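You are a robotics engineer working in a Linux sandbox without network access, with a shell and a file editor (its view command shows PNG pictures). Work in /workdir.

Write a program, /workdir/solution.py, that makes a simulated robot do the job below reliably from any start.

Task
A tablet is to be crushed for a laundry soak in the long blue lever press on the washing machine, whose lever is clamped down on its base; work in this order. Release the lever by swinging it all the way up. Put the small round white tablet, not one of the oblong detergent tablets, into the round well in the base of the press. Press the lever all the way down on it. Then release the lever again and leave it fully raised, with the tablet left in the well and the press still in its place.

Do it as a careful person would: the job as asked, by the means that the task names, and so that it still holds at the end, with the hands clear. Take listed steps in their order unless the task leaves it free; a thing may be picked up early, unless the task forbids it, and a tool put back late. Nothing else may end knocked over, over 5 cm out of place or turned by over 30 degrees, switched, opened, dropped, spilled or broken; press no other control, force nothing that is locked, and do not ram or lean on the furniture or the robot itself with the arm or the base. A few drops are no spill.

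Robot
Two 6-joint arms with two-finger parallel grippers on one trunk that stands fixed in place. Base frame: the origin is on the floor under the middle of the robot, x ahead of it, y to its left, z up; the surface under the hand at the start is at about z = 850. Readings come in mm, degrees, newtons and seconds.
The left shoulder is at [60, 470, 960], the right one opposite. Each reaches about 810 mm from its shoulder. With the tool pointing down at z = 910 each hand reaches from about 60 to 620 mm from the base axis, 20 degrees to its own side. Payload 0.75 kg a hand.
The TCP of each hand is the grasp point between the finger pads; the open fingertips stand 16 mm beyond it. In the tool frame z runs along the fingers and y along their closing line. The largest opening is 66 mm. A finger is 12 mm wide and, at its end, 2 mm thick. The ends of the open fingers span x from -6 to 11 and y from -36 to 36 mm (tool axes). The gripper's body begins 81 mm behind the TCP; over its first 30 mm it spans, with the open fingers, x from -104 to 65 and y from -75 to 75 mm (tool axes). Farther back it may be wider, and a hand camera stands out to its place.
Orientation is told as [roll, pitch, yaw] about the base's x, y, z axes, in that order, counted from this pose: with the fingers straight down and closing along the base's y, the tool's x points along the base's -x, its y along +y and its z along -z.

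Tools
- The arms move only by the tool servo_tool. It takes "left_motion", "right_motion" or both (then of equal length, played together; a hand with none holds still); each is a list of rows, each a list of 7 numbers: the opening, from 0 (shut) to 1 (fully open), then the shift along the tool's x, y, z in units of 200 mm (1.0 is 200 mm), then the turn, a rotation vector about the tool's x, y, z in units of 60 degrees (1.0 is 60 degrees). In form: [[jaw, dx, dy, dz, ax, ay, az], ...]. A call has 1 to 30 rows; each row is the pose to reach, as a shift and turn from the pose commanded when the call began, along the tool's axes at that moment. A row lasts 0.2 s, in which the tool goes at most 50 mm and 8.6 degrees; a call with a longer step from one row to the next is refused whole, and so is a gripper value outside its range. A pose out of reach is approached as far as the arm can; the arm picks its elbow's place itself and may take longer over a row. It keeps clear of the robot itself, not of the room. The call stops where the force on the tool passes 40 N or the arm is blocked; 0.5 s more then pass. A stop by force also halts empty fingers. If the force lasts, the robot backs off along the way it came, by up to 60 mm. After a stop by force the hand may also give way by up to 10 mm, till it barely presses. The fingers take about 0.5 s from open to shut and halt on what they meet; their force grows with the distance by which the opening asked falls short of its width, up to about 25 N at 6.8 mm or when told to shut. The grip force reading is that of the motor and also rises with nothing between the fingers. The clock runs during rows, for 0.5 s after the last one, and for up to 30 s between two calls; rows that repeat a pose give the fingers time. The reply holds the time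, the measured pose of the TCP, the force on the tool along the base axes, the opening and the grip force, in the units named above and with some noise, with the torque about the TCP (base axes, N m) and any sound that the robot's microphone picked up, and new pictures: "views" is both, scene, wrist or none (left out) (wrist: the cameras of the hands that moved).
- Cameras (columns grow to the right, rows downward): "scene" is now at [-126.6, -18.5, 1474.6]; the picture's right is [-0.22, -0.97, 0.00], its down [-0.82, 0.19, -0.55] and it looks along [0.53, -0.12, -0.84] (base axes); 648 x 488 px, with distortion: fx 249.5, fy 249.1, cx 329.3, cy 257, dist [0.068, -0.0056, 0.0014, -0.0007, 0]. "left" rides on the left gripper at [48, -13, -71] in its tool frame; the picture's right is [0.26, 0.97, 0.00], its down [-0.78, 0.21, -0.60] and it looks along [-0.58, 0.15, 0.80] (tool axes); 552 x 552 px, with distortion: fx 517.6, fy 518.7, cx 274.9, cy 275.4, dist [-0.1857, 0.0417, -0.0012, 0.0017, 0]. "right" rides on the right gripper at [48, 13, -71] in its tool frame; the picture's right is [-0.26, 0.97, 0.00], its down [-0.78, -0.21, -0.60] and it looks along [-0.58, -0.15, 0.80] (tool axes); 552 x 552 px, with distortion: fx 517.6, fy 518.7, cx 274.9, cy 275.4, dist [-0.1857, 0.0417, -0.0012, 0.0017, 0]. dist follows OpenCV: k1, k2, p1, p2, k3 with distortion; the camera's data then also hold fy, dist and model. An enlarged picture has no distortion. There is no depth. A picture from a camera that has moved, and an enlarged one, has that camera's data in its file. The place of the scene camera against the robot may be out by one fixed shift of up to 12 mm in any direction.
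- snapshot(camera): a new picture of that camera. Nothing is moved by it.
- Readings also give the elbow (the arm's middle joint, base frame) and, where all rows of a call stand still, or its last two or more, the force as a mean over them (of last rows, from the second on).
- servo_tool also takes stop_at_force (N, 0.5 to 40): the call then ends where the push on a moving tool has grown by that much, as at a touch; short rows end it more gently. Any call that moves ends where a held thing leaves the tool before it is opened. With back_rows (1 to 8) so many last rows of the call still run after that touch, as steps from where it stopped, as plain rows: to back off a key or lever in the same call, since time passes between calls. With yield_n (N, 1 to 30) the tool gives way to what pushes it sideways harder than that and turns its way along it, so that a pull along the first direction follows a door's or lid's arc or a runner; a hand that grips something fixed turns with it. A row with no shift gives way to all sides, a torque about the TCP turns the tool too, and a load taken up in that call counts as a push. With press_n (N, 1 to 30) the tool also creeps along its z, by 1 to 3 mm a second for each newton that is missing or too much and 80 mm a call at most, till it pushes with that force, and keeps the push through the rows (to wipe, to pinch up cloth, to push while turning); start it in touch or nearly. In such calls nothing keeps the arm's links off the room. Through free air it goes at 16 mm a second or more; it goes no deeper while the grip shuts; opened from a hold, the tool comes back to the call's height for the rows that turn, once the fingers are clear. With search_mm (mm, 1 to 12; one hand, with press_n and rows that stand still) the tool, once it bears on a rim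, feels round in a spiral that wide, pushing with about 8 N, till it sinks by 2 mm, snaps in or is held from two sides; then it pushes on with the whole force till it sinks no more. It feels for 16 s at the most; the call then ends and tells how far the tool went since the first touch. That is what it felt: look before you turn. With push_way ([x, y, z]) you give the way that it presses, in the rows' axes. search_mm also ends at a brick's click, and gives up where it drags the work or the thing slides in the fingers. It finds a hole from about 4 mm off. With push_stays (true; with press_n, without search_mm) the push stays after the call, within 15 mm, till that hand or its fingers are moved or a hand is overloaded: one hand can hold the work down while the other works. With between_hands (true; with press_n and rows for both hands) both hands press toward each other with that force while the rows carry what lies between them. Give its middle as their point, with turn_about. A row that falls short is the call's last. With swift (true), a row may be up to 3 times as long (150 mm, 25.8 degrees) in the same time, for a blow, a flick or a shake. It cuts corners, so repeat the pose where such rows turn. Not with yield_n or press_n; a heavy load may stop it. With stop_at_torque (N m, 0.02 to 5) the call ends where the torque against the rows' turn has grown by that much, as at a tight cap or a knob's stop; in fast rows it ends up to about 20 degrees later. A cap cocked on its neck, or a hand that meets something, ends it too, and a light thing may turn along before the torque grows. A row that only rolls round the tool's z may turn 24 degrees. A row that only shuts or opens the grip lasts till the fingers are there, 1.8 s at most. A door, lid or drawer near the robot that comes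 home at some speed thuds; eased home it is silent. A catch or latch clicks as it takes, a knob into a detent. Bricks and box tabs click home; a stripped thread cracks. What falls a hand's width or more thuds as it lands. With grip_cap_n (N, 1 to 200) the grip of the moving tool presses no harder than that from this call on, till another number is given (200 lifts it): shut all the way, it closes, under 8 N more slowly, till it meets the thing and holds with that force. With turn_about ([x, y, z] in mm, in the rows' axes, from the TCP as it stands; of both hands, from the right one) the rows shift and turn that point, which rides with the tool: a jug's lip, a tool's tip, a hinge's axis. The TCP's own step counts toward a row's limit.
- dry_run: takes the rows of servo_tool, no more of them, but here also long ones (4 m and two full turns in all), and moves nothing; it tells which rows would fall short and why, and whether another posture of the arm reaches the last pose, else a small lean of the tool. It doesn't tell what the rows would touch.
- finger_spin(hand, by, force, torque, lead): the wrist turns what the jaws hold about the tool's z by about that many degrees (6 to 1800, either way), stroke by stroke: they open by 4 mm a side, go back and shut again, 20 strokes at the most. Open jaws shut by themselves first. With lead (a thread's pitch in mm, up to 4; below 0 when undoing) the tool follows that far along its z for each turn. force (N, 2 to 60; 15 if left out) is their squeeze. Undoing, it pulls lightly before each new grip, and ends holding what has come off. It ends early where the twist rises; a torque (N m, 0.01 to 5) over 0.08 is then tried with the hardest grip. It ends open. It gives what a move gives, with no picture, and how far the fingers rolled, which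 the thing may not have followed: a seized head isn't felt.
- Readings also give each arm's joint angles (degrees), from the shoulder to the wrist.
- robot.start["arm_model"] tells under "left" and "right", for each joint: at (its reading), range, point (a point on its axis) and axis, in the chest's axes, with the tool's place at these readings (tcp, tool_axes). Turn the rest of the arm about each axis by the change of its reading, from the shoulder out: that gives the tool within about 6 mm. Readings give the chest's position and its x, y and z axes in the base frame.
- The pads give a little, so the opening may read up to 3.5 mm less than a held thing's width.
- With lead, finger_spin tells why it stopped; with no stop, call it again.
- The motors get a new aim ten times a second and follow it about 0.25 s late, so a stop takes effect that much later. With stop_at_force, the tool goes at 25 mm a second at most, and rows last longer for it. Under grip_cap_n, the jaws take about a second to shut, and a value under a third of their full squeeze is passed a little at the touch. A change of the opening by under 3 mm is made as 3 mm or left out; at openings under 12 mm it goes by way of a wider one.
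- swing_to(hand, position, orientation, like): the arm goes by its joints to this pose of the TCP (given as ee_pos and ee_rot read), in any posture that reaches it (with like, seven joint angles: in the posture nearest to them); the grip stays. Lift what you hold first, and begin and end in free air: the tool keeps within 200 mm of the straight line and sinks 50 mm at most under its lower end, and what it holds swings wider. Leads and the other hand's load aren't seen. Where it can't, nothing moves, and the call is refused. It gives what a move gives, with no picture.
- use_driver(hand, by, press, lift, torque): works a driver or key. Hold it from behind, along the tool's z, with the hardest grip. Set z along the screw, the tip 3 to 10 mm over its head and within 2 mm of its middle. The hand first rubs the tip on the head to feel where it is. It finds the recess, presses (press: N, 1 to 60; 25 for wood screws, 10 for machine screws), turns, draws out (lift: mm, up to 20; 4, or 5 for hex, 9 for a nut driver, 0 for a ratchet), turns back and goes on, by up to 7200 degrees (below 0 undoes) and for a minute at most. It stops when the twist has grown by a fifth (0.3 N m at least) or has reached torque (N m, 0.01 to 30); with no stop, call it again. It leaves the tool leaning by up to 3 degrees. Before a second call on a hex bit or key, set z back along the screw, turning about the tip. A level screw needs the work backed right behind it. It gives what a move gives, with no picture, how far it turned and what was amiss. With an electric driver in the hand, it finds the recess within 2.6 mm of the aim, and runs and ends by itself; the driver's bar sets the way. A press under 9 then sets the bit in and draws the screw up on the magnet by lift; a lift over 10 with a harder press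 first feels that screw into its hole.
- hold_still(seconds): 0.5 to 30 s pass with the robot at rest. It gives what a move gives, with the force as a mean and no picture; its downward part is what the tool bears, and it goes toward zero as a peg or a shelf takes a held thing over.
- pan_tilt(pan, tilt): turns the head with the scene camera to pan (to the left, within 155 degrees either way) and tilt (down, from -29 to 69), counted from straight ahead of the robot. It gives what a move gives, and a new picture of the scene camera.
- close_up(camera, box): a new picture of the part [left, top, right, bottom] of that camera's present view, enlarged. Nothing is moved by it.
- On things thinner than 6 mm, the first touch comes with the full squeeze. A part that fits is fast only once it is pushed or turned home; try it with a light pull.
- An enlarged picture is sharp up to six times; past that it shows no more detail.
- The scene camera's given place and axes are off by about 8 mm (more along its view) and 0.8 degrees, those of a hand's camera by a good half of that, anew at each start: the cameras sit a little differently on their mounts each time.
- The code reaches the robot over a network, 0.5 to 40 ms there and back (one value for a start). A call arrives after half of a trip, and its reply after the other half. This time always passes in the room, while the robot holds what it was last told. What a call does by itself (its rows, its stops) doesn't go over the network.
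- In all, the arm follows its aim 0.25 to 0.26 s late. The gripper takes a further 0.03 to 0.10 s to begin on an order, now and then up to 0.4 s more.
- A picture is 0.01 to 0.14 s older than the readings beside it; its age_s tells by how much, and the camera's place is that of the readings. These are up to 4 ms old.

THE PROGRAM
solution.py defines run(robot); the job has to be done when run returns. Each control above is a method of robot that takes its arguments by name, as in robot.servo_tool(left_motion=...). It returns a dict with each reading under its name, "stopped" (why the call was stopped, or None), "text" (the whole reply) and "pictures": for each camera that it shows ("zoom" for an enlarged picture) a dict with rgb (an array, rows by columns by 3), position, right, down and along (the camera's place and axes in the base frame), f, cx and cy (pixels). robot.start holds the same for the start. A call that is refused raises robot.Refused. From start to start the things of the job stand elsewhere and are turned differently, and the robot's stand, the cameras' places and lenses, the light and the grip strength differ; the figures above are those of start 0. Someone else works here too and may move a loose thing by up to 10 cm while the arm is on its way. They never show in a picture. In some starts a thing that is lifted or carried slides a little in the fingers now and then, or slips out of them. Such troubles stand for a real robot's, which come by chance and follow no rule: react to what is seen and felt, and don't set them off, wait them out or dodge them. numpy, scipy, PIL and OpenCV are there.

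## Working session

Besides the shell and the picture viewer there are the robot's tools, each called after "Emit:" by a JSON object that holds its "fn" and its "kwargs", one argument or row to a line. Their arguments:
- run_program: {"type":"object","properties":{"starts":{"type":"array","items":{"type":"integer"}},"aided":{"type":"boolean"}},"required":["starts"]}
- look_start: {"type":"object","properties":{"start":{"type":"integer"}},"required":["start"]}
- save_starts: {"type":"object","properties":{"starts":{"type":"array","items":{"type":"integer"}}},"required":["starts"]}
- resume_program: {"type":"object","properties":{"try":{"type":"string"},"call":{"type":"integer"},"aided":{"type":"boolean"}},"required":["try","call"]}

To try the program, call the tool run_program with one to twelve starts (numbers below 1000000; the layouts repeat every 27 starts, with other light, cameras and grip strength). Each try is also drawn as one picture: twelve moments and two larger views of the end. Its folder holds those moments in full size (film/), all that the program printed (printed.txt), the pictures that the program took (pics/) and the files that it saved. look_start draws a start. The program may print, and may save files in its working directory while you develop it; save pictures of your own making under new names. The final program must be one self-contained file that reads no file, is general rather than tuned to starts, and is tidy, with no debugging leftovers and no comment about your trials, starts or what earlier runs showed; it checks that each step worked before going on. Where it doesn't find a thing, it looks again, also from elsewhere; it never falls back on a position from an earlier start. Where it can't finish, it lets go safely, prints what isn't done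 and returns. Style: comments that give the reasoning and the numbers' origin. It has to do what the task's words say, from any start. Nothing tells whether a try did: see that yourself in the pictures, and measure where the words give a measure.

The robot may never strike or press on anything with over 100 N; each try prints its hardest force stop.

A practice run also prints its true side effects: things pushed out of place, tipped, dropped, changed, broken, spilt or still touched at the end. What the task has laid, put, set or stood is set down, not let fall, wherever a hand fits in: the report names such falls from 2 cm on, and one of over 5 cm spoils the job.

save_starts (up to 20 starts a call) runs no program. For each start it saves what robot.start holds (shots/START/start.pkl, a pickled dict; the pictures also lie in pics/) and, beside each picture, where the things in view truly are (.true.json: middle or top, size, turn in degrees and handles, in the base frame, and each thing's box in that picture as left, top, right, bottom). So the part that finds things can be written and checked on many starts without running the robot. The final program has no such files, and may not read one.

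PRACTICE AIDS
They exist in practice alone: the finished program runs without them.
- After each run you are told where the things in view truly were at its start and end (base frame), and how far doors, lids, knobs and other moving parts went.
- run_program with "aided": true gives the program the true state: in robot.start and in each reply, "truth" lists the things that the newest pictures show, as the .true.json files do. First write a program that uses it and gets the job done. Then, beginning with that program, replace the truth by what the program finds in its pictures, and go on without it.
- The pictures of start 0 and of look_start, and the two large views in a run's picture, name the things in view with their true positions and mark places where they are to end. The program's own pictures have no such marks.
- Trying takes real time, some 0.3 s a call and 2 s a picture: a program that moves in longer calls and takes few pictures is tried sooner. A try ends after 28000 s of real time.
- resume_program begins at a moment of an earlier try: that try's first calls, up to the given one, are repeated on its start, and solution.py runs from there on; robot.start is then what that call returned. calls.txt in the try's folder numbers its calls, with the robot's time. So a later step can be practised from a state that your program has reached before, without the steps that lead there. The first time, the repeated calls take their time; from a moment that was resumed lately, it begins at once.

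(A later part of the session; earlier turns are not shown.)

```bash
cd /workdir/dev; cat p4_lever.py
```

```text
# ------------------------------------------------------------------ the lever
# The press weighs 4 N and stands loose on a slippery top, and its hinge takes
# 2 to 4 N m. So the left hand pins the base while one open finger of the right
# hand takes the lever's end round. The left hand's jaws close level, so that it
# bears on the edge of its pads: they have three times the friction of a finger's back.

BASE_TOP = 11.0
# Newtons with which the base is pinned between strokes and at most during them:
# friction shows in the force reading, and the robot stops a call at 40.
RESTING, PINNING = 10.0, 30.0
TABLE_SHARE = 4.0                           # newtons of the push that the machine's top takes
# Where the base is pinned (x, y, tilt, heading) for raising and for lowering:
# beside the lever, as far as can be from the end that the press would tip over.
HOLDS = {1: (-45, 21, 43, -97), -1: (50, 28, 43, -70)}
LEVER_LENGTH, LEVER_MIDDLE, LEVER_HALF = 190.0, 1.0, 5.2    # its mid-plane lies 1 mm over the hinge
END_RADIUS = 177.0                          # where the fingertip meets it
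WAYPOINTS = (38, 72)                        # the wrist alone takes the fingertip through about 35 degrees
FRICTION_RANGE = (1500, 4300)
GIVE = 0.47                                 # degrees by which the lever trails its aim for each newton missing
PRESS_STEP = 0.7
STALLED = 1.2
FROM_FRONT = np.array([[0, 0, 1.0], [-1, 0, 0], [0, -1, 0]])    # level, one finger over the other, camera to the right
# The fingertip that works: the lower one pushes from the front, the far one pulls from the side.
WORKING_TIP = {1: np.array([2.7, FULL_OPEN / 2, 16]), -1: HEEL + [0, FULL_OPEN / 2, 0]}


class LeverWork:
    """One spell of work on the lever, from coming in to backing out."""

    def __init__(self, world, goal):
        self.world, self.goal = world, goal
        self.way = 1 if goal == LEVER_TRAVEL else -1
        self.hand, self.holder = world.arms["right"], world.arms["left"]
        self.tip = WORKING_TIP[self.way]
        self.pinning, self.pinned = False, None             # the holder's joints as it bears on the base
        self.aimed, self.lag = None, None                   # where a stroke has the working joints, and their friction
        self.ways_out = {self.hand: [], self.holder: []}    # the poses by which each hand came in

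    # The holding hand.

    def hold_pose(self, back=0.0, up=0.0):
        x, y, tilt, heading = HOLDS[self.way]
        rot = self.world.frame()[1] @ leaning(tilt, heading)
        return self.world.place([x, y, BASE_TOP + up]) - rot @ (HEEL + [0, 0, back]), rot

    def fingertip(self):
        position, rot = self.holder.pose
        return position + rot @ HEEL

    def pressing(self, newtons, against=np.zeros(3)):
        """The command with which the holding hand stays put, presses down this hard, and meets a push on the press."""
        level = against * [1, 1, 0]
        back = -unit(level) * np.clip(np.linalg.norm(level) - TABLE_SHARE, 0, 0.65 * newtons)
        down, back = (self.holder.strain(self.pinned, force, HEEL) for force in (-newtons * UP, back))
        # The elbow is stiff enough unaided, and its share would bring the force reading near the limit.
        return self.pinned + SAG + down + back * [1, 1, 0, 1, 1, 1]

    def rest(self):
        self.pinned = self.holder.q
        self.holder.send([self.pressing(RESTING)] * 2)

    def pin(self):
        world, holder = self.world, self.holder
        position, rot = self.hold_pose(back=80)
        self.ways_out[holder] = [position + [0, 80, 60], position]
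        holder.opening = FULL_OPEN          # shut, the fingers fill the picture
        check(holder.travel(holder.posture_for(self.ways_out[holder][0], rot)), "the way to the base is blocked")
        for back in (80, 42):
            check(holder.go(*self.hold_pose(back)), "the way to the base is blocked")
            world.look(holder)
        world.touch()
        holder.jaws(0, rows=2)
        self.pinning = True
        check(holder.go(*self.hold_pose(back=8), step=10), "the way to the base is blocked")
        holder.settle(*self.hold_pose(back=8), within=1.2)
        check(holder.go(*self.hold_pose(up=-2), step=4), "the base was met too early")
        self.rest()
        self.rest()
        say('pin',(self.fingertip()-world.frame()[0])@world.frame()[1])
        check(abs(self.fingertip()[2] - TOP_Z - BASE_TOP) < 6, "the fingertip isn't on the base")

    def recentre(self):
        """The base creeps under the fingertip in a stroke. Slide it back to its place, if it is 5 mm off."""
        world, holder = self.world, self.holder
        way = np.r_[(world.home - world.state[World.PRESS])[:2], 0]
        if np.linalg.norm(way) < 5:
            return
        tip = self.fingertip()
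        goal = holder.joints_for(holder.pose[0] + way, holder.pose[1])[0]
        lag = SAG + np.clip(4 * (goal - holder.q), -DRAG, DRAG)
        force = -RESTING * UP + 2.5 * unit(way)
        commands = np.linspace(holder.q, goal, 3 + int(np.linalg.norm(way) / 5))[1:] + lag + holder.strain(goal, force, HEEL)
        undisturbed = holder.send([*commands, commands[-1]])
        self.rest()
        world.state[:2] += (self.fingertip() - tip)[:2]
        world.loosen(3, 2)
        say('drag',way[:2],(self.fingertip() - tip),tru(world))
        check(undisturbed, "the press wouldn't slide")

    def unpin(self):
        holder = self.holder
        if self.pinning:
            self.pinning, self.pinned = False, holder.q
            holder.send([self.pressing(0)] * 2)
            position, rot = holder.pose
            holder.go(position - 15 * rot[:, 2])
        self.withdraw(holder)

    # The working hand.

    def withdraw(self, arm):
        while self.ways_out[arm]:
            arm.go(self.ways_out[arm].pop())

    def contact(self, angle, rot, gap=0.0):
        """Where the fingertip is with the lever at this angle; off its face, if the lever's end rests on the finger."""
        if self.way > 0:
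            slope = np.degrees(np.arcsin(-rot[2, 2]))
            gap += (LEVER_LENGTH - END_RADIUS) * np.tan(np.radians(max(slope - angle, 0)))
        # A little to the left of the middle, since the base is held on its left.
        return self.world.place(HINGE + turn(y=angle) @ [-END_RADIUS, 5, LEVER_MIDDLE - self.way * (LEVER_HALF + gap)])

    def stance(self, back=0.0):
        """The working hand's pose before a stroke, or so far back from it."""
        world, angle = self.world, self.world.angle
        if self.way > 0:
            # Low down, a flatter hand would meet the robot's own table; high up, a steeper one is out of reach.
            dip = np.interp(angle, [0, 40, 72], [np.interp(world.state[0], [385, 430], [34, 28]), 25, 10])
            rot, gap = turn(z=np.interp(angle, [66, 90], [0, 10])) @ turn(y=dip) @ FROM_FRONT, 4 + angle / 25
        else:
            rot, gap = leaning(np.interp(angle, [0, 38, LEVER_TRAVEL], [40, 76, 92]), np.interp(angle, [38, 72, LEVER_TRAVEL], [110, 90, 85])), 8
        return self.contact(angle, rot, gap) - rot @ (self.tip + [0, 0, back]) + 0.4 * max(back - 25, 0) * UP, rot

    def come_in(self):
        """Bring the hand along its fingers to the lever, looking at the press on the way."""
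        world, hand = self.world, self.hand
        self.ways_out[hand] = [self.stance(100)[0]]
        check(hand.travel(hand.posture_for(*self.stance(100))), "the way to the lever is blocked")
        world.look(hand, angle_spread=3)
        check(hand.go(*self.stance(40)), "the way to the lever is blocked")
        world.look(hand, angle_spread=2)
        check(hand.go(*self.stance(25)), "the way to the lever is blocked")
        self.ways_out[hand].append(hand.pose[0])

    def square_up(self):
        check(self.hand.go(*self.stance(), step=10), "the fingers met the lever")
        self.hand.settle(*self.stance(), within=1.5, tries=3)

    def push(self, angle):
        """The force that moves the lever at this angle. Leaning on the hinge keeps a pulled press from tipping."""
        inward = np.interp(angle, [0, 30], [0.25, 0] if self.way > 0 else [0, 0.5])
        return self.world.frame()[1] @ turn(y=angle) @ [inward, 0, self.way] * self.world.friction / END_RADIUS

    def felt_angle(self):
        """The lever's angle by the fingertip that bears on it."""
        (position, rot), (origin, frame) = self.hand.pose, self.world.frame()
        x, _, z = (position + rot @ self.tip - origin) @ frame - HINGE
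        return np.degrees(np.arctan2(z, -x) - np.arcsin((LEVER_MIDDLE - self.way * LEVER_HALF) / np.hypot(x, z)))

    def drive(self, angles, loads):
        """One call: the fingertip goes through these angles with these shares of the push, and the hold to match."""
        world, hand, holder = self.world, self.hand, self.holder
        level = world.frame()[1][:, 1] if self.way > 0 else UP
        commands, holds, tip = [], [], self.fingertip()
        for angle, load in zip(angles, loads):
            rot = hand.forward(self.aimed + hand.offset)[1]
            ahead = hand.pivot(self.aimed, self.tip, self.contact(angle, rot, gap=4 * (load == 0)), level)
            self.lag = np.clip(self.lag + 10 * (ahead - self.aimed), -DRAG, DRAG) * [1, 0, 0, 1, 1, 1]
            self.aimed, push = ahead, load * self.push(angle)
            commands.append(ahead + SAG + self.lag + hand.strain(ahead, push, self.tip))
            holds.append(self.pressing(min(RESTING + 2 * np.linalg.norm(push), PINNING), push))
        undisturbed = play({hand: commands, holder: holds})
        moved = self.fingertip() - tip
        world.state[:2] += moved[:2]        # the press goes with the fingertip
        world.angle = np.clip(self.felt_angle() if loads[-1] == 1 else world.angle, 0, LEVER_TRAVEL)
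        if loads[-1]==1:say(f'>{angles[-1]:.1f} felt {self.felt_angle():.2f} f{world.friction:.0f} H{moved} F{np.linalg.norm(hand.force):.0f},{np.linalg.norm(holder.force):.0f}',tru(world),heard(hand))
        check(undisturbed, "a stroke was stopped")
        check(np.linalg.norm(moved) < 15 and abs(moved[2]) < 6, "the hold on the base gave way")

    def stroke(self, aim):
        """Take up the force and move the lever to `aim`. By how much it falls short tells the hinge's friction."""
        world, hand = self.world, self.hand
        self.square_up()
        self.pinned, self.aimed, self.lag = self.holder.q, hand.q, hand.command - hand.q - SAG
        angles = np.linspace(world.angle, aim, int(abs(aim - world.angle) / 4.5) + 2)
        world.loosen(5, 2)
        self.drive([world.angle, world.angle, *angles], [0.2, 0.6, *np.ones(len(angles))])
        return self.way * (aim - world.angle) / GIVE * END_RADIUS

    def ease_off(self):
        self.drive([self.world.angle] * 2, [0.4, 0])

    def press_home(self):
        """Go down in small steps until the lever has stopped following the fingertip's aim: it bears on the tablet."""
        world = self.world
        aim = min(self.goal + 10, world.angle - 3)
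        self.stroke(aim)
        free_trail = world.angle - aim
        while aim > -5:
            aim -= 2.0 if world.angle > self.goal + 5 else PRESS_STEP
            self.drive([aim] * 2, [1, 1])
            free_trail = min(free_trail, world.angle - aim)
            if world.angle - aim - free_trail > STALLED:
                return

    def leave(self):
        """Draw the fingers away from the lever."""
        position, rot = self.hand.pose
        if self.world.angle < 20:
            self.ways_out[self.hand] = [position + 40 * UP]
        else:
            self.ways_out[self.hand] = [position - 80 * rot[:, 2] + 30 * UP, position - 35 * rot[:, 2]]
        self.withdraw(self.hand)

    def work(self):
        world = self.world
        self.pin()
        self.recentre()
        self.come_in()
        mark(world, self)
        for aim in WAYPOINTS[::self.way]:
            if self.way * (aim - world.angle) > 10:
                world.friction = np.clip(world.friction + 0.7 * self.stroke(aim), *FRICTION_RANGE)
                self.ease_off()
        if self.way > 0:
            self.stroke(LEVER_TRAVEL + 5)
        else:
            mark(world, self)
            self.press_home()
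        self.ease_off()
        self.leave()
        world.side_look()
        self.recentre()
        self.unpin()

    def back_out(self):
        """Take both hands away from wherever they are, unloaded first."""
        with suppress(Slip):
            if self.ways_out[self.hand]:
                self.hand.send([self.hand.q + SAG] * 2)
                self.leave()
        with suppress(Slip):
            self.unpin()


def swing_lever(world, goal):
    """Swing the lever up to its stop or down to where it meets the tablet, and see that it is there."""
    for _ in range(6):
        job = LeverWork(world, goal)
        try:
            job.work()
            if job.way * (goal - world.angle) < 1.2:
                return
        except Slip as slip:
            print(f"lever: {slip}; looking again")
            job.back_out()
            world.start_over()
    raise Trouble(f"the lever stands at {world.angle:.0f} degrees instead of {goal:.0f}")
```

```bash
cd /workdir/dev; cat p5_tablet.py; cat p6_main.py
```

```text
# ------------------------------------------------------------------ the tablet

TABLET_RADIUS, TABLET_HALF = 9.0, 3.0
OUTLINE_RADIUS = 8.9                        # its rim has 16 facets
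SOAP_TOP = 26.0                             # the highest thing near the press that the tablet can lie on
GRIP = HEEL + [1.7, 0, 1.0]                 # under the held tablet's middle: level with the heel, 2 mm ahead
GRIP_FORCE = 10
SEAT = WELL - [6, 0, 0]
GRID = 0.5                                  # mm to a pixel of a view from above


def seek_tablet(camera, near, span, heights):
    """The best likeness of the tablet within `span` of a place, lying on one of these heights: score and middle.

    The score is the share of its outline that has an edge, for a white inside.
    """
    rgb = cv2.GaussianBlur(balanced(camera.picture["rgb"]).astype(np.float32), (0, 0), 0.8)
    steps = np.arange(-span - 14, span + 14.1, GRID)
    best = 0.0, near
    for height in heights:
        grid = np.stack(np.broadcast_arrays(near[0] + steps[:, None], near[1] + steps, TOP_Z + height + TABLET_HALF), -1)
        pixels = camera.project(grid.reshape(-1, 3)).reshape(*grid.shape[:2], 2).astype(np.float32)
        view = cv2.remap(rgb, pixels, None, cv2.INTER_LINEAR, borderMode=cv2.BORDER_REPLICATE)
        slope_x, slope_y = (gaussian_filter(view, (0.8, 0.8, 0), order=order) for order in ((1, 0, 0), (0, 1, 0)))
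        sight = grid[len(steps) // 2, len(steps) // 2] - camera.position
        side = 0.6 * TABLET_HALF * sight[:2] / sight[2]     # seen aslant, its bevelled side lengthens it
        score = np.zeros(grid.shape[:2])
        for around in np.radians(np.arange(0, 360, 15)):
            x, y = spoke = np.array([np.cos(around), np.sin(around)])
            across = np.linalg.norm(slope_x * x + slope_y * y, axis=2)
            along = np.linalg.norm(slope_y * x - slope_x * y, axis=2)
            edge = np.clip((across - 1.5 * along) / (across + 4), 0, 1)
            offset = (OUTLINE_RADIUS * spoke + side * np.tanh(4 * side @ spoke)) / GRID
            score += shift(edge, -offset, order=1) / 24
        inside = cv2.blur(view, (21, 21))
        score *= (inside.min(axis=2) > 0.75 * inside.max(axis=2)) & (inside.min(axis=2) > 60)
        peak = np.unravel_index(score.argmax(), score.shape)
        if score[peak] > best[0]:
            best = score[peak], grid[peak]
    return best


def fit_tablet(camera, middle):
    """Refine the tablet's middle by its outline, whose size tells the distance. White on white stays as it is."""
    around = np.radians(np.arange(0, 360, 7.5))
    spokes = np.column_stack([np.cos(around), np.sin(around), 0 * around])
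    white = gaussian_filter(camera.picture["rgb"].min(axis=2).astype(float), 1)

    def outline(place):
        sight = unit(place - camera.position)
        rise = np.tanh(-20 * (spokes @ sight) * sight[2])[:, None] * UP
        return camera.project(place + OUTLINE_RADIUS * spokes + 0.6 * TABLET_HALF * rise)

    for reach in (8, 4):
        pixels = outline(middle)
        normals = unit(camera.project(middle) - pixels)
        found, edges = find_steps(white, pixels, normals, reach, 4, lambda outside, inside: True)
        if found.mean() < 0.75:
            break
        middle = least_squares(lambda place: ((outline(place) - edges) * normals).sum(axis=1)[found],
                               middle, loss="soft_l1").x
    return middle


class TabletWork:
    """Taking the tablet from where it lies to the well."""

    def __init__(self, world):
        self.world, self.hand = world, world.arms["right"]
        self.crosswise = False              # whether the jaws close along the press rather than across it

    def pose(self, point, up=0.0, tilt=30):
        """The hand's pose with the tablet's underside, held or to be held, so far over a point."""
        x, y, _ = point - self.hand.shoulder
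        # In line with the arm, the wrist roll is at its stop.
        rot = leaning(tilt, self.world.state[2] + 85 if self.crosswise else np.degrees(np.arctan2(y, x)) - 18)
        return point + up * UP - rot @ GRIP, rot

    def underside(self):
        position, rot = self.hand.pose
        return position + rot @ GRIP

    def hover(self, point, back):
        """Bring the open hand to look at a point from so far back along its fingers."""
        hand, (position, rot) = self.hand, self.pose(point)
        hand.opening = FULL_OPEN
        check(hand.travel(hand.posture_for(position - (back + 50) * rot[:, 2], rot)), "the way to the tablet is blocked")
        check(hand.go(position - back * rot[:, 2], rot), "the way to the tablet is blocked")

    def withdraw(self):
        position, rot = self.hand.pose
        self.hand.go(position - 30 * rot[:, 2], step=8)
        self.hand.go(position - 110 * rot[:, 2])

    def sight(self, near, span, heights):
        """Where the tablet's underside is, by a picture from the hand; None if it isn't there."""
        camera = self.hand.camera(self.hand.snapshot())
        score, middle = seek_tablet(camera, near, span, heights)
        fine = fit_tablet(camera, middle)
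        say('sight',round(score,2),middle-self.world.frame()[0],fine-self.world.frame()[0],trutab(self.world));keep(camera,near,span,heights)
        return fine - TABLET_HALF * UP if score > 0.4 else None

    def find(self):
        world = self.world
        self.hand.park()
        best = 0, None
        for y in (-130, 130):
            near = world.place([0, y, 13])
            camera = world.scene_camera(world.zoom([near], 54))
            found = seek_tablet(camera, near, 130, [13])
            say('scene',round(found[0],2),found[1]-world.frame()[0]);keep(camera,near,130,[13])
            best = max(best, found, key=lambda f: f[0])
            if best[0] > 0.6:
                break
        check(best[0] > 0.35, "the tablet isn't to be seen")
        return best[1] - TABLET_HALF * UP

    def touch_down(self, point, tilt=30):
        """Lower the hand till it trails its way by 2.5 mm, then take the load off."""
        hand = self.hand
        hand.settle(*self.pose(point, 8, tilt), within=0.8)
        for depth in (4, 9, 14):
            check(hand.go(*self.pose(point, -depth, tilt), step=4), "the hand met something")
            say('down',depth,self.underside()-point,hand.force)
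            if self.underside()[2] > point[2] - depth + 2.5:
                break
        hand.send([hand.q + SAG + hand.strain(hand.q, 3 * UP)] * 2)      # within the joints' friction
        return self.underside()[2] - point[2]

    def pick(self, place):
        world, hand = self.world, self.hand
        self.hover(place, 70)
        place = self.sight(place, 50, (0, 13, SOAP_TOP))
        check(place is not None, "the tablet isn't where it was seen")
        hand.opening = 32
        check(hand.go(*self.pose(place, 22)), "the way to the tablet is blocked")
        place = self.sight(place, 15, [place[2] - TOP_Z])
        check(place is not None, "the tablet isn't where it was seen")
        check(hand.go(*self.pose(place, 8), step=6), "the way to the tablet is blocked")
        self.touch_down(place)
        hand.jaws(0, rows=3, grip_cap_n=GRIP_FORCE)
        say('grip',hand.width,hand.reply['right_gripper_force'],self.underside()-place)
        self.check_grip()
        self.carry(self.underside())

    def check_grip(self):
        check(13 < self.hand.width < 20, "the tablet isn't between the fingers")

    def carry(self, point):
        """Take the tablet over a point, just clear of the soap so that it can't fall far."""
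        undisturbed = self.hand.go(*self.pose(point * [1, 1, 0], TOP_Z + SOAP_TOP + 8), step=12)
        say('carry',self.hand.width,trutab(self.world))
        self.check_grip()
        check(undisturbed, "the way to the well is blocked")

    def put(self):
        world, hand = self.world, self.hand
        self.carry(world.place(SEAT))
        world.look(hand)
        self.check_grip()
        self.touch_down(world.place(SEAT))
        hand.jaws(23, rows=3)
        hand.go(*self.pose(self.underside(), 18), step=6)
        hand.jaws(FULL_OPEN, rows=2)

    def seat(self):
        """Where in the well the tablet lies, in the frame of the press; None if it isn't there."""
        world, hand = self.world, self.hand
        world.look(hand)
        camera = hand.camera(hand.reply["pictures"]["right"])
        score, middle = seek_tablet(camera, world.place(WELL), 13, [WELL[2]])
        seat = (middle - world.frame()[0]) @ world.frame()[1]
        say('seat',round(score,2),seat,trutab(world),tru(world));keep(camera,world.place(WELL),13,[16])
        return seat if score > 0.4 and np.linalg.norm((seat - WELL)[:2]) < 12 else None


def load_tablet(world):
    """Put the tablet into the well. Returns where it lies there."""
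    job = TabletWork(world)
    for attempt in range(6):
        try:
            job.pick(job.find())
            mark(world)
            job.put()
            seat = job.seat()
            check(seat is not None, "the tablet isn't in the well")
            job.withdraw()
            return seat
        except Slip as slip:
            print(f"tablet: {slip}; looking again")
            with suppress(Slip):
                job.hand.jaws(30)
                job.withdraw()
    raise Trouble("the tablet isn't in the well")


# ------------------------------------------------------------------ the job

def resting_angle(seat):
    """The lever's angle when the ram bears on the tablet: its face meets the tablet's edge nearest the hinge."""
    x, _, z = HINGE - seat - [TABLET_RADIUS, 0, TABLET_HALF]
    return np.degrees(np.arcsin(RAM_FACE / np.hypot(x, z)) - np.arctan2(z, x))


RAM_FACE = 21.0


def get_ready(robot):
    arms = {side: Arm(robot, side) for side in ("left", "right")}
    world = World(robot, arms)
    for side, arm in arms.items():
        arm.swing(PARK)
        arm.find_mount([robot.start["pictures"][side], arm.snapshot()])
    world.start_over()
    return world


def run(robot):
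    robot=Counted(robot)
    try:
        world = get_ready(robot)
        swing_lever(world, LEVER_TRAVEL)
        world.arms["left"].park()
        mark(world)
        seat = load_tablet(world)
        mark(world)
        say('goal',resting_angle(seat))
        swing_lever(world, resting_angle(seat))
        mark(world)
        swing_lever(world, LEVER_TRAVEL)
        world.arms["left"].park()
        mark(world)
        job = TabletWork(world)
        job.hover(world.place(WELL), 30)
        seat = job.seat()
        job.withdraw()
        job.hand.park()
        print("done" if seat is not None else "not done: the tablet isn't seen in the well")
    except (Trouble, Slip) as trouble:
        print(f"not done: {trouble}")
    print(' '*1500)
```

```bash
cd /workdir; cut -c1-330 runs/072_start16/printed.txt | head -40; grep -l "99997" -r runs/*/ 2>/dev/null | head; grep -ho ".\{60\}9999[0-9].\{20\}" -r runs/0[78]*/*.txt | head
```

```text
  1s q0.98 z6 a-0.6 [472.7 -54.8  -0.2];side view -0.2 [0. 0. 0.] L0.0 P475,-50/0
pin [-45.2  23.4   5. ]
lever: the fingertip isn't on the base; looking again
  5s q0.99 z0 a-0.7 [482.6 -45.   -1. ];side view -0.2 [-1.   2.  -0.5] L0.0 P475,-49/0
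pin [-45.5  22.4   7.6]
[65] stopped in row 12 (left hand): the force on the tool passed its limit at 40 N (the readings are from after the stop); the commanded pose is now the measured one
>38.0 felt 35.66 f3000 H[ 0.6 -0.7 -0.2] F1,6 L-36.5 P477,-49/0 
lever: a stroke was stopped; looking again
  11s q0.98 z2 a31.4 [482.6 -47.6  -0.7];side view 36.5 [-1.3 -1.6 -0.3] L-36.1 P476,-49/0
pin [-43.6  19.    7.9]
  15r BAD q0.18 z0 a35.4 [482.  -47.9  -0.9]
  16r BAD q0.18 z1 a35.6 [482.  -47.9  -0.9]
lever: the press isn't where it was; looking again
  17s q1.00 z2 a33.0 [482.1 -47.8  -1. ];side view 35.6 [-1.1 -1.8 -0.4] L-35.1 P476,-48/0
pin [-44.6  22.    8.2]
  21r BAD q0.18 z0 a34.9 [482.1 -48.   -1. ]
  22r BAD q0.18 z1 a35.1 [482.1 -48.   -1. ]
lever: the press isn't where it was; looking again
  23s q0.99 z2 a31.3 [482.1 -47.4  -1.2];side view 34.7 [-1.  -1.4 -0.6] L-34.2 P476,-48/0
pin [-44.9  23.3   8.5]
  27r BAD q0.17 z0 a33.8 [482.2 -47.6  -1.3]
  28r BAD q0.17 z1 a34.2 [482.2 -47.6  -1.3]
lever: the press isn't where it was; looking again
  29s q0.99 z2 a30.2 [481.2 -46.1  -1.7];side view 33.6 [-1.9 -0.1 -1.1] L-33.1 P475,-46/-1
pin [-44.8  21.4   8.8]
  33r BAD q0.26 z0 a32.3 [481.4 -46.3  -1.7]
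  34r BAD q0.25 z0 a32.5 [481.4 -46.3  -1.7]
lever: the press isn't where it was; looking again
  35s q0.99 z2 a29.3 [481.8 -46.8  -1.5];side view 32.7 [-1.3 -0.8 -0.9] L-32.3 P476,-47/-1
not done: the lever stands at 33 degrees instead of 100
                                                                                                                                                                                                                                                                                                                                          
runs/006_start0/D.pkl
runs/007_start4/D.pkl
runs/026_start1/looks.pkl
runs/029_start1/look_20.pkl
runs/029_start1/look_01.pkl
runs/029_start1/look_23.pkl
runs/030_start1/look_06.pkl
runs/030_start1/look_01.pkl
runs/030_start1/look_08.pkl
runs/031_start2/state_12.pkl
```

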